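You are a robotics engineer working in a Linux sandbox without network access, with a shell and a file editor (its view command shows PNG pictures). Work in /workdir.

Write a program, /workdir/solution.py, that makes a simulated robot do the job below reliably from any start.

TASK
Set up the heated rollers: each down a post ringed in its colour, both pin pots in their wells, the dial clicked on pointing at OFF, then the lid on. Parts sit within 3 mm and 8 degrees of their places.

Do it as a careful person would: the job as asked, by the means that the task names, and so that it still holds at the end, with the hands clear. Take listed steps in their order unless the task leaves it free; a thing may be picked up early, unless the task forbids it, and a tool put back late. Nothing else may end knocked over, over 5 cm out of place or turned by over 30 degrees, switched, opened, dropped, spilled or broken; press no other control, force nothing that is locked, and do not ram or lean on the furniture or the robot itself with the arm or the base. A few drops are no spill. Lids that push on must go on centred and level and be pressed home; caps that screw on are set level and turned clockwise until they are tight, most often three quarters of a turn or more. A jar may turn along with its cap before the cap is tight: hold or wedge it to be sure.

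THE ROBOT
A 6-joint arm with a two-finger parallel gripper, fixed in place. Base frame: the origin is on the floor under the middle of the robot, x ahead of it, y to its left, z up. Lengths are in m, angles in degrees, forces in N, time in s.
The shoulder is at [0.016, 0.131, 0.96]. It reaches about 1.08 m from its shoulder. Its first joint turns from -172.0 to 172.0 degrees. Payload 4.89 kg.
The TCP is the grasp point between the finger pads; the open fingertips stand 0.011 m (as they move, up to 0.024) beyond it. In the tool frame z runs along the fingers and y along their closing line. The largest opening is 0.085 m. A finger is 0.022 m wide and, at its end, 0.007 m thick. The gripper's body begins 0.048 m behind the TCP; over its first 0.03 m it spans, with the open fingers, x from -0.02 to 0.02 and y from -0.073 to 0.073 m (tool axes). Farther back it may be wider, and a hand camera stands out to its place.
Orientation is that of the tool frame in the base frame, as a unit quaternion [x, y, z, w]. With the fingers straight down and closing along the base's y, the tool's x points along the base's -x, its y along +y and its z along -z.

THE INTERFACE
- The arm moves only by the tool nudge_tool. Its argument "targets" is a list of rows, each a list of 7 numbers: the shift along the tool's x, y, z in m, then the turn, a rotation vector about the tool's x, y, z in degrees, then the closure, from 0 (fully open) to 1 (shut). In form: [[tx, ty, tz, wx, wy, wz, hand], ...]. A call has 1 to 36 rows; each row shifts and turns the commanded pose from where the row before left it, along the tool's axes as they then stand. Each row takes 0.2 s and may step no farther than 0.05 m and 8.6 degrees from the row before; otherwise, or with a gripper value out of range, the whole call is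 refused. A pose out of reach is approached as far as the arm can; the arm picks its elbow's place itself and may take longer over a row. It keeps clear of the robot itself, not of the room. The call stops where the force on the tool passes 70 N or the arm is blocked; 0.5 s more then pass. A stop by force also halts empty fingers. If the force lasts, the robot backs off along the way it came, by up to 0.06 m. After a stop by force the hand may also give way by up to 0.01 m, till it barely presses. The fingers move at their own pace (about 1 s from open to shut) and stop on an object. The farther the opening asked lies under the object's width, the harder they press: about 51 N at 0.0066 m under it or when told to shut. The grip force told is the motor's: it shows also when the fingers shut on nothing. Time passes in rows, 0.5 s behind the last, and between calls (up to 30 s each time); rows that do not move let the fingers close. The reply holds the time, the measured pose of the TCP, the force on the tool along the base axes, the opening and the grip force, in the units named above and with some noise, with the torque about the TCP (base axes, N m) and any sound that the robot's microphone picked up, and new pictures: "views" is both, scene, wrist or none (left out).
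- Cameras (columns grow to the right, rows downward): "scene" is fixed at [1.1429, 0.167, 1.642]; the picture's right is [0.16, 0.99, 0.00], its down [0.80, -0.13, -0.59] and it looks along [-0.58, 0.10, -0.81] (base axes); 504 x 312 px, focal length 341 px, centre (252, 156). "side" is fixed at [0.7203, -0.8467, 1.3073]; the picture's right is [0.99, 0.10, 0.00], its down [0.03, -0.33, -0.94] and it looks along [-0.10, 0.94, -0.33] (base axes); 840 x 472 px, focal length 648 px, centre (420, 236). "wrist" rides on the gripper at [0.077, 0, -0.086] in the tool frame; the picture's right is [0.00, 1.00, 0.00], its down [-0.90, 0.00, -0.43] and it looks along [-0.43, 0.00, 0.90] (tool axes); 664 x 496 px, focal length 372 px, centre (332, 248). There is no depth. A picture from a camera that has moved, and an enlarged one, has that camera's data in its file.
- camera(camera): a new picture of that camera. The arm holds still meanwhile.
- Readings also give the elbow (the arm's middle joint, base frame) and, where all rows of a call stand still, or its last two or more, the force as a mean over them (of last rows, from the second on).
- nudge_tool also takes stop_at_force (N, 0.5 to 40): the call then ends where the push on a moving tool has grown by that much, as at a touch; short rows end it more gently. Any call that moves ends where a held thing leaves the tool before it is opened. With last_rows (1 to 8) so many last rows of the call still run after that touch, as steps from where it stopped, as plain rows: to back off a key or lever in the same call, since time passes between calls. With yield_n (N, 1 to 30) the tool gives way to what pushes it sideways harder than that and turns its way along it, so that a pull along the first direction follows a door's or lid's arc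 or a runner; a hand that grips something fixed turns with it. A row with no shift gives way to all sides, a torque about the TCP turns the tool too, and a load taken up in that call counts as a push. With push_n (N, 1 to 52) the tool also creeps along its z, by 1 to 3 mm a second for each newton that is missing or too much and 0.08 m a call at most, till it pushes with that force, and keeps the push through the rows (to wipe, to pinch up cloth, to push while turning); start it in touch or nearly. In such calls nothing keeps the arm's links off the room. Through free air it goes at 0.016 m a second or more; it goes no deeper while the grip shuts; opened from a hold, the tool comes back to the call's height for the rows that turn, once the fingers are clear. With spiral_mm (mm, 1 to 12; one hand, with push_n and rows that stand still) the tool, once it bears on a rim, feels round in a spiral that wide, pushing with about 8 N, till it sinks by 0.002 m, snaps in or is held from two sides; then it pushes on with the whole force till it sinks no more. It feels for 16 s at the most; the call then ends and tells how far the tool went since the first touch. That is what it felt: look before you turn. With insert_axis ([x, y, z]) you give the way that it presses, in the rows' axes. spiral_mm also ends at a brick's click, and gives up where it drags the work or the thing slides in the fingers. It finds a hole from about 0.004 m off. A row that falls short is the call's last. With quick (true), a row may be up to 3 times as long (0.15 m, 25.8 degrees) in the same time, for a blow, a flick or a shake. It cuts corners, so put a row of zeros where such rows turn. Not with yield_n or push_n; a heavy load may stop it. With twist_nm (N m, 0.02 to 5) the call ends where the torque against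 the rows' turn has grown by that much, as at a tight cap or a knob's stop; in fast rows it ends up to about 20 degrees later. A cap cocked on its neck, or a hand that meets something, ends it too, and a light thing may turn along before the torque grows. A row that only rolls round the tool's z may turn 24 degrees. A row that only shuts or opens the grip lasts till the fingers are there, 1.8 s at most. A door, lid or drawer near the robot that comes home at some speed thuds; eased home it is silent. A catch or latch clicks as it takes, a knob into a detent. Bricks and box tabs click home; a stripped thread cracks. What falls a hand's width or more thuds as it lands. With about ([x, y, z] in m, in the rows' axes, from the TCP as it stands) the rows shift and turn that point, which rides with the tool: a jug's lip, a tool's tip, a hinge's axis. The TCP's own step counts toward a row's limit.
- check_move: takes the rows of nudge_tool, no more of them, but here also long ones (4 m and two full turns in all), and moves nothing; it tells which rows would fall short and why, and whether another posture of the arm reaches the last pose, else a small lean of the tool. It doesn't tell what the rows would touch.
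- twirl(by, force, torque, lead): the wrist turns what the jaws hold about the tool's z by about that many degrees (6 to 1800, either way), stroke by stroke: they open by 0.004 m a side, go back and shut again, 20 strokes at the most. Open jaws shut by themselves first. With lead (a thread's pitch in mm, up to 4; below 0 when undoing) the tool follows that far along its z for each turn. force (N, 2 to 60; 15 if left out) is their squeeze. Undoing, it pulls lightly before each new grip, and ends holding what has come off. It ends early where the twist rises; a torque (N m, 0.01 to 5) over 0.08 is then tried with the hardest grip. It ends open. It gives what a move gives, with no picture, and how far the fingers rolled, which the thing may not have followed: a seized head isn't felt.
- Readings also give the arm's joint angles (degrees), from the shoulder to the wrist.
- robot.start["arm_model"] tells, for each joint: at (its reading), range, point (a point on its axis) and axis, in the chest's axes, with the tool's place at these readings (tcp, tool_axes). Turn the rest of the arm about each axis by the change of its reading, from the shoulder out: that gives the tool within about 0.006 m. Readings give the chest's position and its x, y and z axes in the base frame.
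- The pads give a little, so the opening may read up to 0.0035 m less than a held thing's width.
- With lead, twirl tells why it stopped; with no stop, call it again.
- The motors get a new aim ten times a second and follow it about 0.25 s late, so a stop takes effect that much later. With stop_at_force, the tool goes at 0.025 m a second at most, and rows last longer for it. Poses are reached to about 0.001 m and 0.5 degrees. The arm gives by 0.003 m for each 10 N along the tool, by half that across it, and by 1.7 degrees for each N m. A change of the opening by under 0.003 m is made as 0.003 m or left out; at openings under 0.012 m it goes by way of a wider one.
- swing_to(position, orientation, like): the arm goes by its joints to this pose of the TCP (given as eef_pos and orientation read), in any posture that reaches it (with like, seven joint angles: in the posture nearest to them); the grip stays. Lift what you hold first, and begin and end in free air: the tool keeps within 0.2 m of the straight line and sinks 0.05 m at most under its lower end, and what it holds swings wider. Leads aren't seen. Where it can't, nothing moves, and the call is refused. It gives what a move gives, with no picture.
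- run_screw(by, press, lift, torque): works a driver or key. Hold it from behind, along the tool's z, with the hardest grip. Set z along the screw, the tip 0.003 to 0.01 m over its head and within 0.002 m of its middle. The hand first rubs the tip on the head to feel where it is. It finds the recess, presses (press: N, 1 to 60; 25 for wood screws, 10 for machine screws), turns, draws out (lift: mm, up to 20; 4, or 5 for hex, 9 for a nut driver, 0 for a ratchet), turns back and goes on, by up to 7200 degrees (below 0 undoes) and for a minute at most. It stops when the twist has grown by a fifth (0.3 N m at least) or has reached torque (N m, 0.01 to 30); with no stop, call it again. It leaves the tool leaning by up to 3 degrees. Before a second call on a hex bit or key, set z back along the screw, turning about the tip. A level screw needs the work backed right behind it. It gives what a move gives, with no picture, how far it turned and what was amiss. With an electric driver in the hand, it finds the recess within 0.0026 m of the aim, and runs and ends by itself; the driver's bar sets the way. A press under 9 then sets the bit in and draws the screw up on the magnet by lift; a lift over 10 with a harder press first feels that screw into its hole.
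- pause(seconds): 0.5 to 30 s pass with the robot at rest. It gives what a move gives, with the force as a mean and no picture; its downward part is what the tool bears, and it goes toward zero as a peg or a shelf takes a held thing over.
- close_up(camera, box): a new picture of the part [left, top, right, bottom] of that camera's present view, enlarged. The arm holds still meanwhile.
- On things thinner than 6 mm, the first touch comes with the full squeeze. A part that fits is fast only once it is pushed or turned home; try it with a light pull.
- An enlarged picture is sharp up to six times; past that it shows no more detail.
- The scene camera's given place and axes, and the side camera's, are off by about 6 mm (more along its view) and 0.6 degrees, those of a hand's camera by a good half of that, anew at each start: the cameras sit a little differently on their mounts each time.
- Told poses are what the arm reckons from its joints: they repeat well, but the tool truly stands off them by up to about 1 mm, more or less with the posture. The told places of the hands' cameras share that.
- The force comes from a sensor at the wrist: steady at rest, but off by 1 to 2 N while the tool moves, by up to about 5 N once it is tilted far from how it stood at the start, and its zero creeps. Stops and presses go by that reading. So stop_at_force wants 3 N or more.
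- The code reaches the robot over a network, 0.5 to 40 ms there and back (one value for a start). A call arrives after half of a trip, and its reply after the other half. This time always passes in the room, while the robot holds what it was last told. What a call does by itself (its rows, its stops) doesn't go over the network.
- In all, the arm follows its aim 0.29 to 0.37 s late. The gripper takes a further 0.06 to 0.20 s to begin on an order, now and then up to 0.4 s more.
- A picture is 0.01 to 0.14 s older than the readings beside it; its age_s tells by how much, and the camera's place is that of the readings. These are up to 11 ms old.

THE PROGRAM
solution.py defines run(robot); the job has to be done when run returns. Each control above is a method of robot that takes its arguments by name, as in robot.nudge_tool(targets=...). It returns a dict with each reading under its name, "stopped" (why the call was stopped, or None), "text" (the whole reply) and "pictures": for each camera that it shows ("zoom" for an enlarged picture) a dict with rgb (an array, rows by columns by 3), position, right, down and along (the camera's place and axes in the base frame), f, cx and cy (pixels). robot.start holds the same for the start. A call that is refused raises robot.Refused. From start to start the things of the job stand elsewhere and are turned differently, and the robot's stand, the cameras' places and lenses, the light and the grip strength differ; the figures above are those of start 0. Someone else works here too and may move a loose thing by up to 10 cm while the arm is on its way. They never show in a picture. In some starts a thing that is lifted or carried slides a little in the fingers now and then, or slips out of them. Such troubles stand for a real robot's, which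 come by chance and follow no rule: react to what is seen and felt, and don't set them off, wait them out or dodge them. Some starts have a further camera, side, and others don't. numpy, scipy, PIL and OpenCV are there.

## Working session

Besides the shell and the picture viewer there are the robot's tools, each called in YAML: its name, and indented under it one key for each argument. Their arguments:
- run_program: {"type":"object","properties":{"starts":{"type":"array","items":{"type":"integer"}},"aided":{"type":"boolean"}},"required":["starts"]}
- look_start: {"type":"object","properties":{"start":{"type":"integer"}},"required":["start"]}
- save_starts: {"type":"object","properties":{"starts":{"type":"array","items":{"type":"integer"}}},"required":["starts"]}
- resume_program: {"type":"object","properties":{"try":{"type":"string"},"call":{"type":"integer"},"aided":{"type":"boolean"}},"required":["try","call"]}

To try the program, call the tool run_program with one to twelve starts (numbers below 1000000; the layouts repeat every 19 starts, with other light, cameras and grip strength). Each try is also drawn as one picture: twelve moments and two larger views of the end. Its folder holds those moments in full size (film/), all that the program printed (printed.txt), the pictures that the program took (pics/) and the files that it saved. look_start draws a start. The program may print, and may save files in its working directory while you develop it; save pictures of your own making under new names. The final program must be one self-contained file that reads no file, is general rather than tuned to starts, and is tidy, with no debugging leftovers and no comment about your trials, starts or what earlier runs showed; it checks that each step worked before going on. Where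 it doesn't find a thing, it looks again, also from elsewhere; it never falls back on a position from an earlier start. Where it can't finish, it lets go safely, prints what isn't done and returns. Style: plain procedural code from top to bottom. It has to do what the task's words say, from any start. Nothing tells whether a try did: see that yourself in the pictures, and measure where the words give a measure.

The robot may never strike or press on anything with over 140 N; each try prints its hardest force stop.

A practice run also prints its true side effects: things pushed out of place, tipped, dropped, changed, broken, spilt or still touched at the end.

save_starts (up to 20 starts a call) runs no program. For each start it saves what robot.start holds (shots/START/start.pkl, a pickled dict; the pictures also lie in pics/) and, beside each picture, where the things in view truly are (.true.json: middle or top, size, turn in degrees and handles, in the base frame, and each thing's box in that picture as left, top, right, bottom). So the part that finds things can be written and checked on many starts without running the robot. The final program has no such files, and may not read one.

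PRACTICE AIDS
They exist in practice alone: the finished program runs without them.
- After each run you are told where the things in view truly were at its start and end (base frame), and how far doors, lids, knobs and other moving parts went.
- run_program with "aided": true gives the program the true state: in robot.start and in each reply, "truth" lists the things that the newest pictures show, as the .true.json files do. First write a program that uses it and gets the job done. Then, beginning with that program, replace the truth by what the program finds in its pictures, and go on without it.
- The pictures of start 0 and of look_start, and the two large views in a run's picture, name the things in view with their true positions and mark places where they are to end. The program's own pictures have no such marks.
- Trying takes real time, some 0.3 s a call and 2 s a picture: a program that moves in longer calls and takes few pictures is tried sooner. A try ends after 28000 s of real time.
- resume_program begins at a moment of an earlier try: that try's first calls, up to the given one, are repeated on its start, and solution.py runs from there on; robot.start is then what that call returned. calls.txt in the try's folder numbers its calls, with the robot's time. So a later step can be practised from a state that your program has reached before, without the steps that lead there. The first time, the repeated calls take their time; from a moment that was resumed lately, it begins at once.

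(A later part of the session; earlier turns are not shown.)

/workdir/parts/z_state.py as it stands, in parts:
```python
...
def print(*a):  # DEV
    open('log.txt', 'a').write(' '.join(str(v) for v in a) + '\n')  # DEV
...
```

run_program:
  starts: [21,30,32,33,34,35]

```text
start 21: the program ran to its end; ended at 1717 s after 883 calls; force stops 0; side effects: hr pot1 on the floor; picture: runs/014_start21/film.png
truly, at the start (base frame, m): large roller middle [0.565, 0.214, 0.799], turned -80.0 degrees; large roller middle [0.625, 0.18, 0.799], turned -85.0 degrees; large roller middle [0.801, 0.238, 0.778], turned 131.0 degrees; large roller middle [0.3, 0.554, 0.799], turned 106.0 degrees; medium roller middle [0.34, 0.592, 0.799], turned 135.0 degrees; medium roller middle [0.271, 0.609, 0.799], turned 137.0 degrees; medium roller middle [0.625, 0.279, 0.799], turned -60.0 degrees; medium roller middle [0.675, 0.23, 0.799], turned 40.0 degrees; small roller middle [0.181, 0.471, 0.799], turned -10.0 degrees; small roller middle [0.721, 0.147, 0.799], turned -27.0 degrees; pin pot middle [0.221, 0.439, 0.79], turned -117.0 degrees; pin pot middle [0.592, 0.063, 0.79], turned -62.0 degrees; roller lid middle [0.119, 0.681, 0.817], turned 130.0 degrees; heat dial middle [0.576, 0.131, 0.776], turned -95.0 degrees; roller case middle [0.433, 0.377, 0.811], turned -45.0 degrees; craft board middle [0.399, 0.4, 0.764], turned -45.0 degrees
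truly, at the end (base frame, m): large roller middle [0.394, 0.49, 0.84], turned -45.0 degrees; large roller middle [0.466, 0.416, 0.84], turned 135.0 degrees; large roller middle [0.504, 0.38, 0.84], turned -45.0 degrees; large roller middle [0.431, 0.453, 0.84], turned 135.0 degrees; medium roller middle [0.43, 0.379, 0.84], turned 135.0 degrees; medium roller middle [0.394, 0.416, 0.84], turned 136.0 degrees; medium roller middle [0.357, 0.452, 0.84], turned -46.0 degrees; medium roller middle [0.467, 0.343, 0.84], turned 135.0 degrees; small roller middle [0.357, 0.379, 0.84], turned -46.0 degrees; small roller middle [0.394, 0.343, 0.84], turned -45.0 degrees; pin pot middle [0.319, 0.416, 0.831], turned -177.0 degrees; pin pot middle [0.259, -0.17, 0.015], turned 50.0 degrees; roller lid middle [0.119, 0.681, 0.817], turned 130.0 degrees; heat dial middle [0.487, 0.266, 0.811], turned -45.0 degrees; roller case middle [0.433, 0.377, 0.811], turned -45.0 degrees; craft board middle [0.399, 0.4, 0.764], turned -45.0 degrees
truly, parts that move: face brush head turns from 0 (shut) to 360 (open) degrees: 0 at the start, 0 to 0 on the way, 0 at the end; mask pump slides from 0 (shut) to 11 (open) mm: -0 at the start, -0 to -0 on the way, -0 at the end; glass cleaner trigger turns from 0 (shut) to 22 (open) degrees: -0 at the start, -0 to -0 on the way, -0 at the end; palette lid turns from 0 (shut) to 115 (open) degrees: -0 at the start, -0 to -0 on the way, -0 at the end; face brush button slides from 0 (shut) to 2 (open) mm: -0 at the start, -0 to -0 on the way, -0 at the end; straightener arm turns from 0 (shut) to 7 (open) degrees: -0 at the start, -0 to -0 on the way, -0 at the end; hair dryer switch slides from 0 (shut) to 11 (open) mm: 0 at the start, 0 to 0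 on the way, 0 at the end; jewellery bath lid turns from 0 (shut) to 100 (open) degrees: -0 at the start, -0 to -0 on the way, -0 at the end
['1 x pot', '1 x lid'] 1717

start 30: the program ran to its end; ended at 1657 s after 953 calls; force stops 0; side effects: none; picture: runs/014_start30/film.png
truly, at the start (base frame, m): large roller middle [0.788, 0.23, 0.799], turned -20.0 degrees; large roller middle [0.838, 0.18, 0.799], turned -85.0 degrees; large roller middle [0.939, 0.135, 0.799], turned -119.0 degrees; large roller middle [0.5, 0.517, 0.799], turned -35.0 degrees; medium roller middle [0.55, 0.567, 0.799], turned -110.0 degrees; medium roller middle [0.47, 0.593, 0.799], turned 68.0 degrees; medium roller middle [0.857, 0.275, 0.799], turned -10.0 degrees; medium roller middle [0.887, 0.23, 0.799], turned 40.0 degrees; small roller middle [0.375, 0.512, 0.799], turned 58.0 degrees; small roller middle [0.885, 0.11, 0.799], turned 164.0 degrees; pin pot middle [0.443, 0.481, 0.79], turned -151.0 degrees; pin pot middle [0.846, 0.064, 0.79], turned -135.0 degrees; roller lid middle [0.316, 0.68, 0.817], turned -52.0 degrees; heat dial middle [0.782, 0.156, 0.776], turned 34.0 degrees; craft board middle [0.612, 0.4, 0.764], turned -45.0 degrees; roller case middle [0.645, 0.377, 0.811], turned -45.0 degrees
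truly, at the end (base frame, m): large roller middle [0.643, 0.453, 0.84], turned -46.0 degrees; large roller middle [0.716, 0.379, 0.84], turned 135.0 degrees; large roller middle [0.679, 0.416, 0.84], turned -44.0 degrees; large roller middle [0.606, 0.49, 0.84], turned -45.0 degrees; medium roller middle [0.605, 0.417, 0.84], turned -45.0 degrees; medium roller middle [0.569, 0.453, 0.84], turned 135.0 degrees; medium roller middle [0.642, 0.379, 0.84], turned 135.0 degrees; medium roller middle [0.68, 0.343, 0.84], turned 134.0 degrees; small roller middle [0.57, 0.379, 0.84], turned -44.0 degrees; small roller middle [0.606, 0.343, 0.84], turned 135.0 degrees; pin pot middle [0.532, 0.417, 0.831], turned 164.0 degrees; pin pot middle [0.837, 0.179, 0.79], turned 133.0 degrees; roller lid middle [0.316, 0.68, 0.817], turned -52.0 degrees; heat dial middle [0.699, 0.266, 0.811], turned -44.0 degrees; roller case middle [0.645, 0.377, 0.811], turned -45.0 degrees; craft board middle [0.612, 0.4, 0.764], turned -45.0 degrees
truly, parts that move: face brush head turns from 0 (shut) to 360 (open) degrees: 0 at the start, 0 to 0 on the way, 0 at the end; glass cleaner trigger turns from 0 (shut) to 22 (open) degrees: -0 at the start, -0 to -0 on the way, -0 at the end; left bench drawer slides from 0 (shut) to 280 (open) mm: 0 at the start, 0 to 0 on the way, 0 at the end; palette lid turns from 0 (shut) to 115 (open) degrees: -0 at the start, -0 to -0 on the way, -0 at the end; right bench drawer slides from 0 (shut) to 280 (open) mm: 0 at the start, 0 to 0 on the way, 0 at the end; mask pump slides from 0 (shut) to 11 (open) mm: -0 at the start, -0 to -0 on the way, -0 at the end; face brush button slides from 0 (shut) to 2 (open) mm: -0 at the start, -0 to -0 on the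 way, -0 at the end
['1 x pot', '1 x lid'] 1657

start 32: the program ran to its end; ended at 1494 s after 873 calls; force stops 0; side effects: none; picture: runs/014_start32/film.png
truly, at the start (base frame, m): large roller middle [0.682, 0.265, 0.799], turned -20.0 degrees; large roller middle [0.731, 0.215, 0.799], turned -85.0 degrees; large roller middle [0.83, 0.215, 0.799], turned 25.0 degrees; large roller middle [0.394, 0.553, 0.799], turned -35.0 degrees; medium roller middle [0.406, 0.63, 0.799], turned 89.0 degrees; medium roller middle [0.345, 0.602, 0.799], turned 0.0 degrees; medium roller middle [0.746, 0.349, 0.799], turned 110.0 degrees; medium roller middle [0.788, 0.282, 0.799], turned -90.0 degrees; small roller middle [0.285, 0.541, 0.799], turned -48.0 degrees; small roller middle [0.781, 0.166, 0.799], turned -75.0 degrees; pin pot middle [0.345, 0.503, 0.79], turned -45.0 degrees; pin pot middle [0.739, 0.098, 0.79], turned 101.0 degrees; roller lid middle [0.243, 0.698, 0.817], turned 45.0 degrees; heat dial middle [0.682, 0.166, 0.776], turned -95.0 degrees
truly, at the end (base frame, m): large roller middle [0.536, 0.489, 0.84], turned -45.0 degrees; large roller middle [0.573, 0.452, 0.84], turned -48.0 degrees; large roller middle [0.61, 0.415, 0.84], turned 135.0 degrees; large roller middle [0.499, 0.525, 0.84], turned -45.0 degrees; medium roller middle [0.463, 0.488, 0.84], turned 135.0 degrees; medium roller middle [0.574, 0.378, 0.84], turned 135.0 degrees; medium roller middle [0.5, 0.451, 0.84], turned 134.0 degrees; medium roller middle [0.536, 0.415, 0.84], turned -45.0 degrees; small roller middle [0.463, 0.415, 0.84], turned -45.0 degrees; small roller middle [0.5, 0.378, 0.84], turned -45.0 degrees; pin pot middle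 [0.427, 0.451, 0.831], turned -80.0 degrees; pin pot middle [0.536, 0.341, 0.831], turned 100.0 degrees; roller lid middle [0.517, 0.433, 0.851], turned -45.0 degrees; heat dial middle [0.593, 0.302, 0.811], turned -45.0 degrees; roller case middle [0.539, 0.412, 0.811], turned -45.0 degrees; craft board middle [0.506, 0.435, 0.764], turned -45.0 degrees
truly, parts that move: face brush head turns from 0 (shut) to 360 (open) degrees: 0 at the start, 0 to 0 on the way, 0 at the end; palette lid turns from 0 (shut) to 115 (open) degrees: -0 at the start, -0 to -0 on the way, -0 at the end; right bench drawer slides from 0 (shut) to 280 (open) mm: 0 at the start, 0 to 0 on the way, 0 at the end; mask pump slides from 0 (shut) to 11 (open) mm: -0 at the start, -0 to -0 on the way, -0 at the end; glass cleaner trigger turns from 0 (shut) to 22 (open) degrees: -0 at the start, -0 to -0 on the way, -0 at the end; face brush button slides from 0 (shut) to 2 (open) mm: -0 at the start, -0 to -0 on the way, -0 at the end; jewellery bath lid turns from 0 (shut) to 100 (open) degrees: -0 at the start, -0 to -0 on the way, -0 at the end; soap pump slides from 0 (shut) to 11 (open) mm: -0 at the start, -0 to -0 on the way, -0 at the end
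[] 1494

start 33: the program ran to its end; ended at 1458 s after 796 calls; force stops 0; side effects: none; picture: runs/014_start33/film.png
truly, at the start (base frame, m): large roller middle [0.823, 0.265, 0.799], turned -20.0 degrees; large roller middle [0.873, 0.215, 0.799], turned -85.0 degrees; large roller middle [1.06, 0.263, 0.778], turned -48.0 degrees; large roller middle [0.536, 0.553, 0.799], turned -35.0 degrees; medium roller middle [0.585, 0.602, 0.799], turned -110.0 degrees; medium roller middle [0.499, 0.591, 0.799], turned 48.0 degrees; medium roller middle [0.869, 0.296, 0.799], turned 59.0 degrees; medium roller middle [0.944, 0.196, 0.799], turned 116.0 degrees; small roller middle [0.412, 0.557, 0.799], turned -112.0 degrees; small roller middle [0.941, 0.131, 0.799], turned -69.0 degrees; pin pot middle [0.486, 0.503, 0.79], turned -45.0 degrees; pin pot middle [0.883, 0.1, 0.79], turned -59.0 degrees; roller lid middle [0.384, 0.698, 0.817], turned 45.0 degrees; heat dial middle [0.788, 0.176, 0.776], turned 173.0 degrees; roller case middle [0.681, 0.412, 0.811], turned -45.0 degrees
truly, at the end (base frame, m): large roller middle [0.678, 0.489, 0.84], turned -45.0 degrees; large roller middle [0.715, 0.452, 0.84], turned -45.0 degrees; large roller middle [0.752, 0.415, 0.84], turned -45.0 degrees; large roller middle [0.642, 0.525, 0.84], turned -45.0 degrees; medium roller middle [0.605, 0.488, 0.84], turned -45.0 degrees; medium roller middle [0.678, 0.414, 0.84], turned 134.0 degrees; medium roller middle [0.715, 0.379, 0.84], turned -45.0 degrees; medium roller middle [0.642, 0.452, 0.84], turned 135.0 degrees; small roller middle [0.605, 0.415, 0.84], turned -45.0 degrees; small roller middle [0.642, 0.378, 0.84], turned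 -45.0 degrees; pin pot middle [0.568, 0.451, 0.831], turned -91.0 degrees; pin pot middle [0.679, 0.341, 0.831], turned -58.0 degrees; roller lid middle [0.66, 0.435, 0.851], turned -45.0 degrees; heat dial middle [0.735, 0.302, 0.811], turned -45.0 degrees; roller case middle [0.681, 0.412, 0.811], turned -45.0 degrees; craft board middle [0.647, 0.435, 0.764], turned -45.0 degrees
truly, parts that move: face brush head turns from 0 (shut) to 360 (open) degrees: 0 at the start, 0 to 0 on the way, 0 at the end; palette lid turns from 0 (shut) to 115 (open) degrees: -0 at the start, -0 to -0 on the way, -0 at the end; glass cleaner trigger turns from 0 (shut) to 22 (open) degrees: -0 at the start, -0 to -0 on the way, -0 at the end; left bench drawer slides from 0 (shut) to 280 (open) mm: 0 at the start, 0 to 0 on the way, 0 at the end; right bench drawer slides from 0 (shut) to 280 (open) mm: 0 at the start, 0 to 0 on the way, 0 at the end
[] 1458

start 34: the program ran to its end; ended at 1659 s after 910 calls; force stops 0; side effects: none; picture: runs/014_start34/film.png
truly, at the start (base frame, m): large roller middle [0.682, 0.265, 0.799], turned -20.0 degrees; large roller middle [0.732, 0.215, 0.799], turned -85.0 degrees; large roller middle [0.83, 0.215, 0.799], turned 25.0 degrees; large roller middle [0.433, 0.583, 0.799], turned -132.0 degrees; medium roller middle [0.505, 0.64, 0.785], turned -32.0 degrees; medium roller middle [0.381, 0.657, 0.799], turned -98.0 degrees; medium roller middle [0.762, 0.326, 0.799], turned 31.0 degrees; medium roller middle [0.805, 0.296, 0.799], turned -96.0 degrees; small roller middle [0.295, 0.553, 0.799], turned 10.0 degrees; small roller middle [0.801, 0.173, 0.799], turned -115.0 degrees; pin pot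 middle [0.33, 0.512, 0.79], turned 109.0 degrees; pin pot middle [0.738, 0.091, 0.79], turned 125.0 degrees; roller lid middle [0.243, 0.698, 0.817], turned 45.0 degrees; heat dial middle [0.643, 0.154, 0.776], turned 106.0 degrees; roller case middle [0.539, 0.412, 0.811], turned -45.0 degrees; craft board middle [0.506, 0.435, 0.764], turned -45.0 degrees
truly, at the end (base frame, m): large roller middle [0.537, 0.489, 0.84], turned -46.0 degrees; large roller middle [0.611, 0.415, 0.84], turned -46.0 degrees; large roller middle [0.573, 0.452, 0.84], turned 136.0 degrees; large roller middle [0.499, 0.525, 0.84], turned 135.0 degrees; medium roller middle [0.573, 0.379, 0.84], turned -45.0 degrees; medium roller middle [0.463, 0.489, 0.84], turned -45.0 degrees; medium roller middle [0.537, 0.415, 0.84], turned -47.0 degrees; medium roller middle [0.5, 0.452, 0.84], turned -45.0 degrees; small roller middle [0.463, 0.415, 0.84], turned -45.0 degrees; small roller middle [0.5, 0.379, 0.84], turned -44.0 degrees; pin pot middle [0.426, 0.452, 0.831], turned 64.0 degrees; pin pot middle [0.781, -0.006, 0.782], turned -61.0 degrees; roller lid middle [0.243, 0.698, 0.817], turned 45.0 degrees; heat dial middle [0.594, 0.302, 0.811], turned -45.0 degrees; roller case middle [0.54, 0.412, 0.811], turned -45.0 degrees; craft board middle [0.506, 0.435, 0.764], turned -45.0 degrees
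truly, parts that move: face brush head turns from 0 (shut) to 360 (open) degrees: 0 at the start, 0 to 0 on the way, 0 at the end; palette lid turns from 0 (shut) to 115 (open) degrees: -0 at the start, -0 to -0 on the way, -0 at the end; right bench drawer slides from 0 (shut) to 280 (open) mm: 0 at the start, 0 to 0 on the way, 0 at the end; face brush button slides from 0 (shut) to 2 (open) mm: -0 at the start, -0 to -0 on the way, -0 at the end; mask pump slides from 0 (shut) to 11 (open) mm: -0 at the start, -0 to -0 on the way, -0 at the end; glass cleaner trigger turns from 0 (shut) to 22 (open) degrees: -0 at the start, -0 to -0 on the way, -0 at the end; jewellery bath lid turns from 0 (shut) to 100 (open) degrees: -0 at the start, -0 to -0 on the way, -0 at the end; soap pump slides from 0 (shut) to 11 (open) mm: -0 at the start, -0 to -0 on the way, -0 at the end
['1 x pot', '1 x lid'] 1659

start 35: the program ran to its end; ended at 1571 s after 821 calls; force stops 0; side effects: none; picture: runs/014_start35/film.png
truly, at the start (base frame, m): large roller middle [0.717, 0.23, 0.799], turned -20.0 degrees; large roller middle [0.749, 0.171, 0.799], turned -124.0 degrees; large roller middle [0.832, 0.142, 0.799], turned 62.0 degrees; large roller middle [0.429, 0.517, 0.799], turned -35.0 degrees; medium roller middle [0.457, 0.571, 0.799], turned 40.0 degrees; medium roller middle [0.367, 0.589, 0.799], turned -62.0 degrees; medium roller middle [0.767, 0.279, 0.799], turned -60.0 degrees; medium roller middle [0.823, 0.249, 0.799], turned -126.0 degrees; small roller middle [0.307, 0.513, 0.799], turned -85.0 degrees; small roller middle [0.804, 0.077, 0.799], turned 10.0 degrees; pin pot middle [0.38, 0.468, 0.79], turned -45.0 degrees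; pin pot middle [0.759, 0.031, 0.79], turned 110.0 degrees; roller lid middle [0.278, 0.663, 0.817], turned 45.0 degrees; heat dial middle [0.684, 0.108, 0.776], turned 138.0 degrees
truly, at the end (base frame, m): large roller middle [0.572, 0.453, 0.84], turned -45.0 degrees; large roller middle [0.609, 0.416, 0.84], turned -45.0 degrees; large roller middle [0.646, 0.379, 0.84], turned 135.0 degrees; large roller middle [0.535, 0.49, 0.84], turned -45.0 degrees; medium roller middle [0.499, 0.453, 0.84], turned -45.0 degrees; medium roller middle [0.608, 0.342, 0.84], turned -45.0 degrees; medium roller middle [0.536, 0.416, 0.84], turned -46.0 degrees; medium roller middle [0.572, 0.379, 0.84], turned -45.0 degrees; small roller middle [0.498, 0.379, 0.84], turned -45.0 degrees; small roller middle [0.535, 0.343, 0.84], turned -45.0 degrees; pin pot middle [0.797, 0.181, 0.79], turned 23.0 degrees; pin pot middle [0.76, 0.031, 0.79], turned 110.0 degrees; roller lid middle [0.278, 0.663, 0.817], turned 45.0 degrees; heat dial middle [0.628, 0.266, 0.811], turned -45.0 degrees; roller case middle [0.575, 0.377, 0.811], turned -45.0 degrees; craft board middle [0.541, 0.4, 0.764], turned -45.0 degrees
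truly, parts that move: face brush head turns from 0 (shut) to 360 (open) degrees: 0 at the start, 0 to 0 on the way, 0 at the end; mask pump slides from 0 (shut) to 11 (open) mm: -0 at the start, -0 to -0 on the way, -0 at the end; glass cleaner trigger turns from 0 (shut) to 22 (open) degrees: -0 at the start, -0 to -0 on the way, -0 at the end; palette lid turns from 0 (shut) to 115 (open) degrees: -0 at the start, -0 to -0 on the way, -0 at the end; jewellery bath lid turns from 0 (shut) to 100 (open) degrees: -0 at the start, -0 to -0 on the way, -0 at the end; soap pump slides from 0 (shut) to 11 (open) mm: -0 at the start, -0 to -0 on the way, -0 at the end; left bench drawer slides from 0 (shut) to 280 (open) mm: 0 at the start, 0 to 0 on the way, 0 at the end; right bench drawer slides from 0 (shut) to 280 (open) mm: 0 at the start, 0 to 0 on the way, 0 at the end
['2 x pot', '1 x lid'] 1571
```

```bash
cd /workdir; awk '/^pot/{f=1} f' runs/014_start35/log.txt | cut -c1-200 | head -90
```

```text
pot [0.381 0.468 0.791] 1124
  inspect pot [1.] [0.3809 0.4679 0.7907] 0.0 0.0
  rescue True 0.03 0.014 [ 0.35 -0.35 -0.87] [-0.61  0.61 -0.5 ] [ 0.235 -0.     0.005]
  still [1.]
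  grip 0.0299 29.6 [0.3, 2.9, -0.3]
  hand [0.95] [-8.6  0.6 -0.6] [0.1 0.4 0. ] 0.0299
  hand [0.94] [-0.3 -1.  -0.2] [ 0.1  0.1 -0. ]
  down -1.2 True [1.9, -1.4, 1.2] None
pot [0.721 0.231 0.792] 1161
  inspect pot [1.] [0.7213 0.2301 0.7907] 0.0 0.0
  rescue True 0.03 0.014 [-0.48 -0.13 -0.87] [-0.84 -0.22  0.5 ] [ 0.235 -0.     0.005]
  still [1.]
  grip 0.0299 29.1 [0.1, -0.3, -0.5]
  hand [0.94] [ 7.6  0.5 -1.2] [-0.  -0.1 -0. ] 0.0299
  hand [0.89] [ 0.9 -1.3  0.7] [-0.2 -0.1  0. ]
  down -1.7 True [1.4, 2.3, -0.4] None
pot [0.721 0.231 0.792] 1197
  inspect pot [1.] [0.7225 0.2312 0.7908] 0.0 0.0
  rescue True 0.03 0.014 [-0.48 -0.13 -0.87] [-0.84 -0.22  0.5 ] [ 0.235 -0.     0.005]
  still [1.]
  grip 0.0296 29.4 [0.3, -0.1, -0.2]
  hand [0.95] [7.3 0.3 0.2] [-0.1 -0.1 -0. ] 0.0296
  hand [0.91] [ 0.6 -0.8  0.5] [-0.3 -0.1  0. ]
  down -1.8 True [1.1, 2.1, -0.6] None
pot [0.721 0.231 0.792] 1233
  inspect pot [1.] [0.7217 0.2311 0.791 ] 0.0 0.0
  rescue True 0.03 0.014 [-0.48 -0.13 -0.87] [-0.84 -0.22  0.5 ] [ 0.235 -0.     0.005]
  still [1.]
  grip 0.0296 29.7 [0.4, 0.0, -0.1]
  hand [0.91] [ 7.4  0.2 -0.7] [ 0.1 -0.2  0.1] 0.0296
  hand [0.97] [ 0.6 -0.7  0.7] [-0.1  0.1 -0. ]
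  down -1.5 True [1.8, 2.1, -0.6] None
pot [0.721 0.231 0.792] 1270
  inspect pot [1.] [0.722  0.2309 0.7909] 0.0 0.0
  rescue True 0.03 0.014 [-0.48 -0.13 -0.87] [-0.84 -0.22  0.5 ] [ 0.235 -0.     0.005]
  still [1.]
  grip 0.0299 29.3 [0.2, -0.6, -0.5]
  hand [0.86] [ 8.   0.5 -0.7] [ 0.1 -0.2  0.1] 0.0299
  hand [0.88] [ 1.  -0.9  0.9] [-0.2  0.1 -0. ]
  down -1.5 True [0.7, 2.5, 0.0] None
pot [0.721 0.231 0.792] 1306
  inspect pot [1.] [0.7221 0.2305 0.7909] 0.0 0.0
  rescue True 0.03 0.014 [-0.48 -0.13 -0.87] [-0.84 -0.22  0.5 ] [ 0.235 -0.     0.005]
  still [1.]
  grip 0.0296 29.5 [0.6, -0.6, -0.1]
  hand [0.94] [ 7.4  0.6 -1.5] [ 0.  -0.1  0.1] 0.0296
  hand [0.84] [ 1.  -1.2  1. ] [-0.1 -0.1 -0. ]
  down -1.6 True [1.3, 2.3, 0.1] None
pot [0.721 0.231 0.792] 1342
  inspect pot [1.] [0.723  0.2314 0.7908] 0.0 0.0
  rescue True 0.03 0.014 [-0.48 -0.13 -0.87] [-0.84 -0.22  0.5 ] [ 0.235 -0.     0.005]
  still [1.]
  grip 0.0296 28.6 [0.3, 0.1, -0.7]
  hand [0.94] [ 7.1  0.4 -0.2] [ 0.  -0.2  0.1] 0.0296
  hand [0.89] [ 1.  -0.8  0.7] [-0.1  0.2 -0. ]
  down -1.5 True [1.0, 2.9, -0.1] None
pot [0.721 0.231 0.792] 1378
  inspect pot [1.] [0.722  0.2313 0.7909] 0.0 0.0
  rescue True 0.03 0.014 [-0.48 -0.13 -0.87] [-0.84 -0.22  0.5 ] [ 0.235 -0.     0.005]
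  still [1.]
  grip 0.0299 29.9 [0.2, -0.4, -0.6]
  hand [0.89] [ 7.8  0.5 -0.4] [ 0.  -0.2  0. ] 0.0299
  hand [0.92] [ 0.7 -1.   0.8] [-0.2  0.   0. ]
  down -1.3 True [1.3, 2.1, -0.2] None
pot [0.721 0.231 0.792] 1415
  inspect pot [1.] [0.7221 0.2314 0.7908] 0.0 0.0
  rescue True 0.03 0.014 [-0.48 -0.13 -0.87] [-0.84 -0.22  0.5 ] [ 0.235 -0.     0.005]
  still [1.]
  grip 0.0296 29.5 [0.6, -0.4, -0.1]
  hand [0.91] [ 6.8  0.2 -0.3] [-0.1 -0.1 -0. ] 0.0296
  hand [0.88] [ 0.9 -0.7  0.4] [-0.2  0.1  0. ]
  down -1.7 True [1.5, 2.8, -0.1] None
pot [0.721 0.231 0.792] 1452
  inspect pot [1.] [0.7218 0.2312 0.7907] 0.0 0.0
  rescue True 0.03 0.014 [-0.48 -0.13 -0.87] [-0.84 -0.22  0.5 ] [ 0.235 -0.     0.005]
  still [1.]
  grip 0.0296 29.3 [-0.1, -0.2, 0.2]
  hand [0.95] [ 8.1  0.4 -0.9] [ 0.  -0.2  0.1] 0.0296
  hand [0.91] [ 1.  -1.   0.7] [-0.1  0.  -0. ]
  down -1.8 True [0.8, 2.7, -0.6] None
pot [0.721 0.231 0.792] 1489
  inspect pot [1.] [0.7223 0.2311 0.7909] 0.0 0.0
  rescue True 0.03 0.014 [-0.48 -0.13 -0.87] [-0.84 -0.22  0.5 ] [ 0.235 -0.     0.005]
  still [0.17]
pot [0.581 0.318 0.875] 1502
  inspect pot [0.47] [0.581  0.3061 0.8849] 79.4 -135.6
dial [0.685 0.109 0.778] 1515
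  inspect dial [1. 1.] [0.6844 0.1083 0.7777] 0.0 -131.5
  above [0.99 1.  ] [0.98 1.  ] [0.6845 0.1083 0.7769] -131.6
  grip 0.0299 30.0 [0.7, 0.9, -0.2]
```

```bash
cd /workdir && awk '/^pot/{f=1} f' runs/014_start30/log.txt | cut -c1-170 | grep -v "^  search" | head -70
```

```text
pot [0.442 0.48  0.791] 912
  inspect pot [1.] [0.4425 0.4793 0.7897] 0.0 0.0
  above [0.99] [0.98] [0.4427 0.4792 0.79  ] 0.0
  grip 0.0295 22.5 [-0.8, -1.7, -0.1]
  hand [0.81] [ 0.  -0.5  1.3] [-0.  -0.1  0. ] 0.0295
  case [0.6 1.  0.1 0.8 0.  0.3 0.  0.4 0.  0.  0.5] [-0.5 -0.5  0. ] -0.05
  hand [0.77] [-1.2 -0.4  0.1] [-0.2  0.1  0. ]
  down -0.3 True [-0.8, -1.2, 0.6] None
  sits pot None [0.77] [ 0.3 -0.1 -0.6] [0. 0. 0.]
pot [0.845 0.063 0.79 ] 938
  inspect pot [1.] [0.8452 0.0624 0.7897] 0.0 0.0
  above [0.98] [0.97] [0.8452 0.0624 0.7891] 0.0
  grip 0.03 22.3 [-1.3, -2.4, -0.4]
  hand [0.8] [ 0.3 -0.3  1.1] [-0. -0. -0.] 0.03
  FAKE SHIFT
  INDUCED DROP 0 14 [ 0.318 -0.143  0.078]
  STOPPED None [0.846 0.063 0.886] None
  TAKE STOCK
  review doubts pink (-0.026, 0.052) False
  sits pink None [0.05 0.11] [0.2 0.6 4. ] [ 0.   0.  -1.8]
  sits pink 90 [0.14 0.16] [0.9 1.4 1. ] [0.  0.  1.1]
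  sits pink 0 [0.03 0.05] [0.1 0.4 0. ] [ 0.   0.  -2.1]
  sits pink 200 [0.03 0.06] [0.6 0.8 1.1] [0.  0.  0.8]
  review doubts pink (0.026, 0.052) False
  sits pink None [0.05 0.39] [ 0.3  0.7 -0.4] [ 0.   0.  -8.2]
  sits pink 90 [0.09 0.2 ] [0.1 1.1 1.2] [0.  0.  1.3]
  sits pink 0 [0.17 0.27] [-0.5 -0.3  0.3] [0.  0.  0.4]
  sits pink 200 [0.09 0.08] [-0.5 -0.4 -0.1] [ 0.   0.  -0.1]
  review doubts pink (0.078, 0.052) False
  sits pink None [0.03 0.09] [ 0.   0.9 -0.6] [0.  0.  2.9]
  sits pink 90 [0.03 0.34] [ 0.1 -0.   0.3] [ 0.   0.  -7.7]
  sits pink 0 [0.02 0.33] [0.9 1.4 0.3] [ 0.   0.  -5.6]
  sits pink 200 [0.03 0.34] [0.9 0.4 0.2] [ 0.   0.  -7.9]
  review doubts teal (-0.026, 0.0) False
  sits teal None [0.06 0.16] [ 0.2  0.3 -1.2] [ 0.   0.  -2.5]
  sits teal 90 [0.16 0.16] [ 0.9 -0.   1.2] [ 0.   0.  -1.5]
  sits teal 0 [0.06 0.23] [-0.1  0.3 -0.2] [ 0.   0.  -2.6]
  sits teal 200 [0.11 0.12] [0.8 0.6 0.3] [ 0.   0.  -1.2]
  review doubts teal (0.026, 0.0) False
  sits teal None [0.16 0.17] [0.2 0.5 0.8] [ 0.   0.  -5.3]
  sits teal 90 [0.14 0.33] [ 0.9 -0.4  1.9] [ 0.   0.  -5.7]
  sits teal 0 [0.16 0.36] [0.4 0.  2. ] [ 0.   0.  -6.4]
  sits teal 200 [0.2  0.17] [0.3 0.6 0.7] [ 0.   0.  -4.8]
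  review doubts teal (0.078, 0.0) False
  sits teal None [0. 0.] [0. 0. 0.] [0. 0. 0.]
  sits teal 90 [0.03 0.  ] [-0.3  0.  -0.5] [0.  0.  0.2]
  sits teal 0 [0.02 0.  ] [ 0. -0.  0.] [ 0.   0.  -0.1]
  sits teal 200 [0.05 0.  ] [-0.1 -0.  -0.1] [ 0.  0. -0.]
  review doubts yellow (-0.026, -0.052) False
  sits yellow None [0.16 0.16] [ 0.  -0.6 -1.8] [ 0.   0.  -0.3]
  sits yellow 90 [0.05 0.08] [-0.2 -0.2  0. ] [0.  0.  0.9]
  sits yellow 0 [0.09 0.14] [ 0.4 -0.1 -0.3] [ 0.   0.  -0.6]
  sits yellow 200 [0.05 0.11] [-0.  -0.  -0.3] [0.  0.  0.3]
  review doubts yellow (0.026, -0.052) False
  sits yellow None [0.   0.02] [-0.2 -0.2 -0.1] [ 0.   0.  -0.1]
  sits yellow 90 [0.03 0.12] [0.3 0.4 1.2] [ 0.   0.  -0.2]
  sits yellow 0 [0.14 0.05] [-0.2 -0.2  0.5] [0.  0.  0.5]
  sits yellow 200 [0.02 0.23] [0.2 0.3 0.9] [ 0.   0.  -2.5]
  review doubts pot (-0.078, -0.052) False
  sits pot None [0.16] [-0.1  0.  -0.3] [0. 0. 0.]
  sits pot 90 [0.08] [-0.3 -0.3  0.2] [0. 0. 0.]
  sits pot 0 [0.08] [-0.5  0.6  0.9] [0. 0. 0.]
  sits pot 200 [0.06] [-0.2  0.1  0.2] [0. 0. 0.]
  review 2 [('pot', array([ 0.022, -0.054,  0.07 ]), 73), ('pink', array([-0.024,  0.042,  0.03 ]), 0), ('pink', array([0.027, 0.034, 0.028]), 0), ('pink', array([-0.128,
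  review doubts pink (-0.078, 0.052) False
  sits pink None [0.73 1.  ] [ 1.  -1.2 -3.1] [ 0.   0.  -9.4]
  review doubts pink (-0.026, 0.052) True
  sits pink None [0.05 0.05] [0.2 0.7 1.8] [ 0.  0. -1.]
  sits pink 90 [0.12 0.19] [1.2 1.5 1.4] [0.  0.  0.2]
  sits pink 0 [0.02 0.08] [1.2 1.2 0.9] [0.  0.  1.6]
```

```bash
cd /workdir && for s in 21 34; do echo == $s; awk '/^pot/{f=1} f' runs/014_start$s/log.txt | cut -c1-260 | grep -v "^  search\|^  sits [a-z]* [0-9]" | head -48; done; grep -n "  review [0-9]" runs/014_start35/log.txt | cut -c1-300
```

```text
== 21
pot [0.221 0.439 0.792] 865
  inspect pot [1.] [0.2211 0.4397 0.7911] 0.0 0.0
  above [1.] [1.] [0.221  0.4397 0.7905] 0.0
  grip 0.03 28.7 [-0.9, -0.1, 0.9]
  hand [0.88] [-0.2  0.4  1.1] [-0.   0.1  0. ] 0.03
  case [0.5 0.6 0.3 1.  0.1 0.1 0.  0.3 0.  0.1 0.2] [-0.9  0.2  0. ] -0.16
  hand [0.86] [ 0.2 -0.3  0.1] [0.1 0.7 0. ]
  down -0.7 True [-0.5, -0.3, 1.1] None
  sits pot None [0.89] [-0.9  0.7 -0.9] [0. 0. 0.]
pot [0.592 0.064 0.794] 896
  inspect pot [1.] [0.5918 0.0633 0.7907] 0.0 0.0
  above [1.] [1.] [0.5918 0.0632 0.7904] 0.0
  grip 0.03 28.7 [-0.8, 0.2, 0.5]
  hand [0.95] [ 0.1 -0.1  1.8] [0.  0.1 0. ] 0.03
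  FAKE SHIFT
  INDUCED DROP 4 13 [ 0.233 -0.14   0.131]
  STOPPED None [0.567 0.118 0.941] thud, thud, thud
  TAKE STOCK
  review doubts pink (-0.026, 0.052) False
  sits pink None [0.11 0.03] [0.2 0.3 1.8] [ 0.   0.  -1.1]
  review doubts pink (0.026, 0.052) False
  sits pink None [0.08 0.38] [0.6 0.6 0.7] [ 0.   0.  -8.2]
  review doubts pink (0.078, 0.052) False
  sits pink None [0.02 0.17] [-0.5  0.1 -1. ] [ 0.  0. -2.]
  review doubts teal (-0.078, 0.0) False
  sits teal None [0.43 0.97] [-0.6  1.3  4.5] [ 0.  0. -8.]
  review doubts teal (-0.026, 0.0) False
  sits teal None [0.14 0.06] [0.9 0.4 0.5] [ 0.   0.  -0.9]
  review doubts teal (0.026, 0.0) False
  sits teal None [0.12 0.09] [0.3 0.5 1.8] [ 0.   0.  -2.9]
  review doubts teal (0.078, 0.0) False
  sits teal None [0. 0.] [0. 0. 0.] [0. 0. 0.]
  review doubts yellow (-0.026, -0.052) False
  sits yellow None [0.17 0.05] [-0.  -0.1 -0.1] [ 0.   0.  -0.8]
  review doubts yellow (0.026, -0.052) False
  sits yellow None [0.   0.02] [0. 0. 0.] [0.  0.  0.1]
  review doubts pot (-0.078, -0.052) False
  sits pot None [0.09] [-0.1 -0.4 -0.9] [0. 0. 0.]
  review 1 [('pink', array([0.027, 0.035, 0.03 ]), 0), ('pink', array([-0.025,  0.042,  0.03 ]), 0), ('pink', array([-0.128,  0.06 ,  0.028]), 0), ('teal', array([-0.032, -0.009,  0.031]), 0), ('teal', array([ 0.018, -0.016,  0.03 ]), 0), ('pot', array([-0.144
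  review doubts pink (-0.078, 0.052) False
  sits pink None [0.58 1.  ] [ 0.4 -1.4 -3.6] [ 0.   0.  -8.5]
  review 1 [('pink', array([-0.128,  0.06 ,  0.028]), 0), ('pot', array([-0.144, -0.044,  0.022]), 0), ('pink', array([-0.025,  0.042,  0.031]), 0), ('pink', array([0.027, 0.034, 0.03 ]), 0), ('teal', array([ 0.018, -0.017,  0.031]), 0), ('teal', array([-0.032
pot [0.32  0.417 0.832] 1177
  inspect pot [0.92] [0.3192 0.417  0.8317] 0.0 0.0
  above [0.89] [0.86] [0.3192 0.4171 0.8315] 0.0
  grip 0.03 29.1 [-0.4, -0.3, 0.6]
  hand [0.81] [-0.9  0.2  1.5] [ 0. -0.  0.] 0.03
  case [0.1 0.  0.  0.  0.1 0.  0.  0.  0.  0.  0.3] [ 0.  -1.2  0. ] 0.2
== 34
pot [0.33  0.514 0.795] 774
  inspect pot [1.] [0.3285 0.5131 0.7934] 0.0 0.0
  above [1.] [1.] [0.3283 0.5131 0.7924] 0.0
  grip 0.03 37.0 [0.6, 0.3, 0.9]
  hand [0.86] [-0.4  1.1  1.9] [-0.   0.1  0. ] 0.03
  case [0.6 0.6 0.4 1.  0.1 0.2 0.2 0.3 0.  0.  0.4] [-0.1  1.8  0. ] -0.04
  hand [0.8] [ 0.1 -0.3 -0.3] [0.1 0.6 0. ]
  down -1.3 False [2.4, 2.7, 6.4] None
  sits pot None [0.89] [-0.   1.1 -0.7] [0. 0. 0.]
pot [0.738 0.093 0.793] 800
  inspect pot [1.] [0.7372 0.0927 0.7936] 0.0 0.0
  above [1.] [1.] [0.7371 0.0926 0.7922] 0.0
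  grip 0.0296 36.6 [-0.1, 0.5, 0.7]
  hand [0.89] [0.  0.7 1.1] [0.  0.1 0. ] 0.0296
  FAKE SHIFT
  INDUCED DROP 4 15 [ 0.27  -0.134  0.13 ]
  STOPPED None [0.709 0.138 0.943] thud
  TAKE STOCK
  review doubts pink (0.026, 0.052) False
  sits pink None [0.02 0.36] [0.8 0.9 3.5] [ 0.   0.  -8.4]
  review doubts pink (0.078, 0.052) False
  sits pink None [0.11 0.08] [-0.1  0.4 -0.8] [0.  0.  6.4]
  review doubts teal (-0.026, 0.0) False
  sits teal None [0.02 0.12] [-0. -0. -0.] [ 0.   0.  -1.4]
  review doubts teal (0.026, 0.0) False
  sits teal None [0.09 0.03] [-0.1  0.1 -0.7] [ 0.   0.  -2.6]
  review doubts teal (0.078, 0.0) False
  sits teal None [0. 0.] [0. 0. 0.] [0. 0. 0.]
  review doubts yellow (-0.026, -0.052) False
  sits yellow None [0.16 0.03] [ 0.  -0.5 -1.2] [0.  0.  0.3]
  review doubts yellow (0.026, -0.052) False
  sits yellow None [0.   0.02] [-0. -0. -0.] [0. 0. 0.]
  review doubts pot (-0.078, -0.052) False
  sits pot None [0.14] [-0.2 -0.1  0.3] [0. 0. 0.]
  review 3 [('pink', array([0.028, 0.035, 0.029]), 0), ('pink', array([-0.128,  0.06 ,  0.029]), 0), ('teal', array([-0.032, -0.009,  0.031]), 0), ('teal', array([ 0.018, -0.017,  0.029]), 0), ('yellow', array([-0.041, -0.06 ,  0.028]), 0), ('pot', array([-0.1
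  review doubts pink (-0.078, 0.052) False
  sits pink None [0.46 0.82] [ 0.9 -0.9 -3.6] [ 0.   0.  -9.4]
  review doubts pink (-0.026, 0.052) False
  sits pink None [0.06 0.  ] [ 0.1 -0.2 -0.4] [ 0.   0.  -0.2]
  review doubts teal (-0.078, 0.0) False
  sits teal None [0.31 0.61] [-1.1  1.2  4.6] [ 0.   0.  -8.3]
  review 1 [('pink', array([-0.128,  0.06 ,  0.029]), 0), ('pot', array([-0.144, -0.044,  0.022]), 0), ('pink', array([-0.024,  0.042,  0.03 ]), 0), ('pink', array([0.028, 0.035, 0.03 ]), 0), ('teal', array([-0.031, -0.009,  0.031]), 0), ('teal', array([ 0.019
pot [0.423 0.451 0.835] 1076
  inspect pot [0.97] [0.4242 0.4522 0.8336] 0.0 0.0
  above [0.91] [0.86] [0.4242 0.4521 0.8336] 0.0
  grip 0.03 37.3 [1.2, 0.1, 0.8]
  hand [0.67] [-0.1  0.3  2.1] [-0. -0.  0.] 0.03
  case [0.1 0.1 0.1 0.  0.  0.  0.1 0.  0.1 0.  0.3] [-1.1 -0.1  0. ] -0.51
44:  review 2 []
47:  review 2 []
125:  review 5 []
131:  review 5 []
162:  review 7 []
168:  review 7 []
235:  review 9 [('pot', array([-0.061, -0.038,  0.068]), 110)]
241:  review 9 [('pot', array([-0.061, -0.038,  0.068]), 110), ('pot', array([ 0.075, -0.038,  0.065]), 89)]
```

```bash
cd /workdir && grep -h "inspect" runs/01[124]_*/log.txt | python3 -c "
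import sys,re
L=[]
for l in sys.stdin:
    m=re.match(r'\s+inspect (\w+) \[(.*?)\] \[(.*?)\] (\S+) (\S+)',l)
    k,ma,p,sl=m.group(1),m.group(2),m.group(3),float(m.group(4))
    ma=[float(v) for v in ma.split()]
    if sl>25 or ma[0]<.8: L.append((k,ma[0],round(float(p.split()[2]),3),round(sl)))
print(sorted(L))
"; for s in 32 33; do echo == $s; grep -n "INDUCED\|FAKE\|PUT BACK\|TAKE\|rescue\|calib\|not there\|no plan\|failed\|  review [0-9]" runs/014_start$s/log.txt | cut -c1-190; done
```

```text
[('lid', 0.75, 0.816, 0), ('pink', 0.81, 0.779, 88), ('pink', 0.85, 0.783, 91), ('pink', 0.89, 0.779, 90), ('pink', 0.89, 0.786, 89), ('pink', 0.9, 0.785, 91), ('pink', 0.9, 0.786, 90), ('pink', 0.91, 0.787, 90), ('pink', 0.93, 0.821, 89), ('pink', 0.95, 0.778, 91), ('pink', 0.95, 0.786, 90), ('pink', 0.95, 0.787, 90), ('pink', 0.96, 0.784, 90), ('pink', 0.96, 0.786, 90), ('pink', 0.96, 0.786, 90), ('pink', 0.97, 0.778, 90), ('pink', 0.98, 0.787, 90), ('pink', 0.99, 0.782, 98), ('pink', 0.99, 0.786, 90), ('pink', 0.99, 0.786, 90), ('pink', 0.99, 0.787, 89), ('pink', 0.99, 0.787, 90), ('pink', 0.99, 0.787, 90), ('pink', 1.0, 0.78, 90), ('pink', 1.0, 0.786, 90), ('pink', 1.0, 0.786, 90), ('pink', 1.0, 0.786, 90), ('pink', 1.0, 0.787, 90), ('pot', 0.47, 0.885, 79), ('pot', 0.94, 0.783, 89), ('pot', 0.95, 0.783, 89), ('pot', 0.95, 0.783, 90), ('teal', 0.21, 0.776, 127), ('teal', 0.51, 0.773, 93), ('teal', 0.82, 0.786, 90), ('teal', 0.82, 0.787, 68), ('teal', 0.85, 0.783, 90), ('teal', 0.86, 0.784, 90), ('teal', 0.88, 0.785, 90), ('teal', 0.89, 0.776, 90), ('teal', 0.89, 0.777, 91), ('teal', 0.89, 0.783, 90), ('teal', 0.92, 0.776, 91), ('teal', 0.92, 0.784, 90), ('teal', 0.94, 0.784, 90), ('teal', 0.95, 0.776, 91), ('teal', 0.95, 0.78, 83), ('teal', 0.95, 0.784, 90), ('teal', 0.96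, 0.779, 98), ('teal', 0.96, 0.783, 90), ('teal', 0.96, 0.784, 89), ('teal', 0.96, 0.784, 90), ('teal', 0.97, 0.779, 83), ('teal', 0.97, 0.78, 81), ('teal', 0.97, 0.784, 89), ('teal', 0.98, 0.776, 91), ('teal', 0.98, 0.779, 81), ('teal', 0.98, 0.784, 90), ('teal', 0.99, 0.779, 81), ('teal', 1.0, 0.783, 90), ('yellow', 0.84, 0.78, 90), ('yellow', 0.88, 0.781, 90), ('yellow', 0.89, 0.815, 89), ('yellow', 0.91, 0.78, 90), ('yellow', 0.92, 0.78, 90), ('yellow', 0.92, 0.78, 90), ('yellow', 0.93, 0.781, 90), ('yellow', 0.93, 0.781, 90), ('yellow', 0.93, 0.781, 90), ('yellow', 0.93, 0.781, 90), ('yellow', 0.95, 0.78, 90), ('yellow', 0.95, 0.781, 90), ('yellow', 0.95, 0.781, 90), ('yellow', 0.96, 0.781, 90), ('yellow', 0.97, 0.781, 90), ('yellow', 0.97, 0.781, 90), ('yellow', 0.97, 0.781, 90), ('yellow', 0.98, 0.781, 90)]
== 32
1:calib 8 [0.75 0.93 0.92 0.92 0.93 0.91 0.92 0.93 0.91 0.86 0.86] [-0.22 -0.86 -9.22] [ 0.18 -0.32 -0.44] [0.5181 0.4334 0.8099] -44.52
32:  INDUCED DROP 9 12 [-0.078  0.001  0.144]
34:  TAKE STOCK
35:  review 2 []
38:  review 2 [('pot', array([ 0.057, -0.048,  0.063]), 87)]
73:  FAKE SHIFT
75:  TAKE STOCK
96:  review 1 [('pink', array([-0.023,  0.041,  0.032]), 0), ('pink', array([-0.128,  0.058,  0.03 ]), 0)]
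99:  review 1 [('pink', array([-0.128,  0.058,  0.03 ]), 0), ('pink', array([-0.024,  0.041,  0.032]), 0)]
121:  INDUCED DROP 3 6 [-0.026  0.052  0.143]
123:  TAKE STOCK
124:  review 1 [('pink', array([-0.024,  0.042,  0.032]), 0), ('pink', array([-0.128,  0.058,  0.03 ]), 0), ('teal', array([-0.142,  0.007,  0.023]), 115)]
127:  review 1 [('pink', array([-0.128,  0.058,  0.03 ]), 0), ('teal', array([-0.142,  0.007,  0.023]), 115), ('pink', array([-0.023,  0.042,  0.032]), 0)]
170:  PUT BACK
173:calib 8 [0.53 0.54 0.56 0.78 0.57 0.85 0.88 0.87 0.62 0.81 0.76] [0. 0. 0.] [0. 0. 0.] [0.518  0.4333 0.8099] -44.46
174:  TAKE STOCK
183:  review 5 []
188:  review 5 []
196:  INDUCED DROP 1 14 [ 0.287 -0.015  0.118]
198:  TAKE STOCK
199:  review 5 [('pot', array([-0.081, -0.041,  0.022]), 108)]
204:  review 5 [('pot', array([-0.081, -0.041,  0.022]), 108), ('pot', array([ 0.057, -0.049,  0.062]), 86)]
230:  INDUCED DROP 2 16 [0.299 0.082 0.135]
232:  TAKE STOCK
233:  review 7 []
238:  review 7 []
256:  TAKE STOCK
259:  review 8 []
264:  review 8 [('pink', array([0.272, 0.034, 0.004]), 75)]
269:  rescue True 0.03 0.014 [ 0.41  0.02 -0.91] [0.91 0.04 0.41] [-0.242 -0.001  0.022]
281:  INDUCED DROP 10 22 [-0.088 -0.01   0.144]
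283:  TAKE STOCK
284:  review 8 []
289:  review 8 [('pot', array([ 0.064, -0.045,  0.076]), 114)]
294:  rescue True 0.03 0.014 [ 0.41 -0.   -0.91] [ 0.91 -0.    0.41] [-0.242 -0.001  0.022]
312:  rescue True 0.036 0.014 [-0.46  0.23 -0.86] [ 0.76 -0.39 -0.51] [ 0.235 -0.005  0.021]
324:  TAKE STOCK
325:  review 9 []
330:  review 9 []
356:  FAKE SHIFT
358:  PUT BACK
361:calib 8 [0.46 0.84 0.88 0.87 0.9  0.7  0.81 0.77 0.73 0.34 0.88] [0. 0. 0.] [0. 0. 0.] [0.518  0.4332 0.8099] -44.34
362:  TAKE STOCK
367:  review 11 []
377:  review 11 []
384:  not there
410:  review 13 [('lid', array([-0.383, -0.003,  0.002]), 0)]
415:  review 13 [('lid', array([-0.383, -0.003,  0.002]), 0)]
== 33
1:calib 8 [0.8  0.94 0.93 0.92 0.94 0.92 0.94 0.93 0.92 0.9  0.88] [ 1.34  2.63 -3.19] [ 0.28  0.48 -0.37] [0.6601 0.4337 0.81  ] -44.75
30:  INDUCED DROP 11 19 [-0.131 -0.     0.143]
32:  TAKE STOCK
33:  review 2 [('pot', array([ 0.076, -0.037,  0.064]), 92)]
36:  review 2 [('pot', array([ 0.076, -0.037,  0.064]), 92)]
71:  FAKE SHIFT
93:  PUT BACK
94:  INDUCED DROP 8 13 [0.152 0.005 0.162]
96:calib 8 [0.51 0.82 0.88 0.89 0.91 0.9  0.72 0.94 0.96 0.69 0.81] [0. 0. 0.] [0. 0. 0.] [0.6604 0.4337 0.81  ] -44.78
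97:  TAKE STOCK
100:  review 5 []
105:  review 5 []
126:  PUT BACK
127:  INDUCED DROP 2 3 [0.388 0.021 0.101]
129:calib 8 [0.46 0.81 0.9  0.87 0.9  0.72 0.91 0.95 0.72 0.77 0.92] [0. 0. 0.] [0. 0. 0.] [0.6604 0.4337 0.81  ] -44.75
130:  TAKE STOCK
131:  review 6 [('pot', array([ 0.087, -0.051,  0.016]), 83)]
134:  review 6 [('pot', array([ 0.087, -0.051,  0.016]), 83)]
148:  rescue True 0.03 0.014 [ 0.17  0.47 -0.87] [-0.3  -0.81 -0.5 ] [ 0.235 -0.004  0.022]
167:  rescue False 0.062 0.014 [ 0.04  0.34 -0.94] [-0.05 -0.94 -0.34] [ 0.283 -0.026 -0.026]
175:  rescue True 0.03 0.014 [ 0.36  0.36 -0.86] [-0.61 -0.6  -0.51] [ 0.234 -0.004  0.022]
179:  rescue True 0.036 0.014 [ 0.03  0.5  -0.87] [-0.05 -0.86 -0.5 ] [ 0.234 -0.004  0.022]
190:  INDUCED DROP 9 11 [0.078 0.052 0.144]
192:  TAKE STOCK
193:  review 8 [('pot', array([ 0.074, -0.029,  0.07 ]), 116), ('pink', array([0.161, 0.049, 0.011]), 88)]
198:  review 8 [('pot', array([ 0.074, -0.029,  0.07 ]), 116), ('pink', array([0.161, 0.049, 0.011]), 87)]
203:  rescue True 0.036 0.014 [-0.51  0.   -0.86] [ 0.86 -0.   -0.51] [ 0.233 -0.002  0.022]
220:  rescue True 0.03 0.014 [-0.35  0.36 -0.86] [ 0.6  -0.62 -0.51] [ 0.232 -0.001  0.022]
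240:  INDUCED DROP 2 12 [-0.173 -0.072  0.131]
242:  TAKE STOCK
243:  review 10 []
250:  review 10 [('pot', array([ 0.058, -0.048,  0.062]), 87)]
263:  not there
274:  FAKE SHIFT
276:  PUT BACK
279:calib 8 [0.4  0.81 0.96 0.98 0.94 0.79 0.87 0.89 0.68 0.92 0.95] [0. 0. 0.] [0. 0. 0.] [0.6608 0.4336 0.81  ] -44.7
280:  TAKE STOCK
281:  review 11 []
286:  review 11 []
320:  review 13 [('lid', array([-0.382, -0.006,  0.004]), 0)]
325:  review 13 [('lid', array([-0.382, -0.006,  0.004]), 0)]
```

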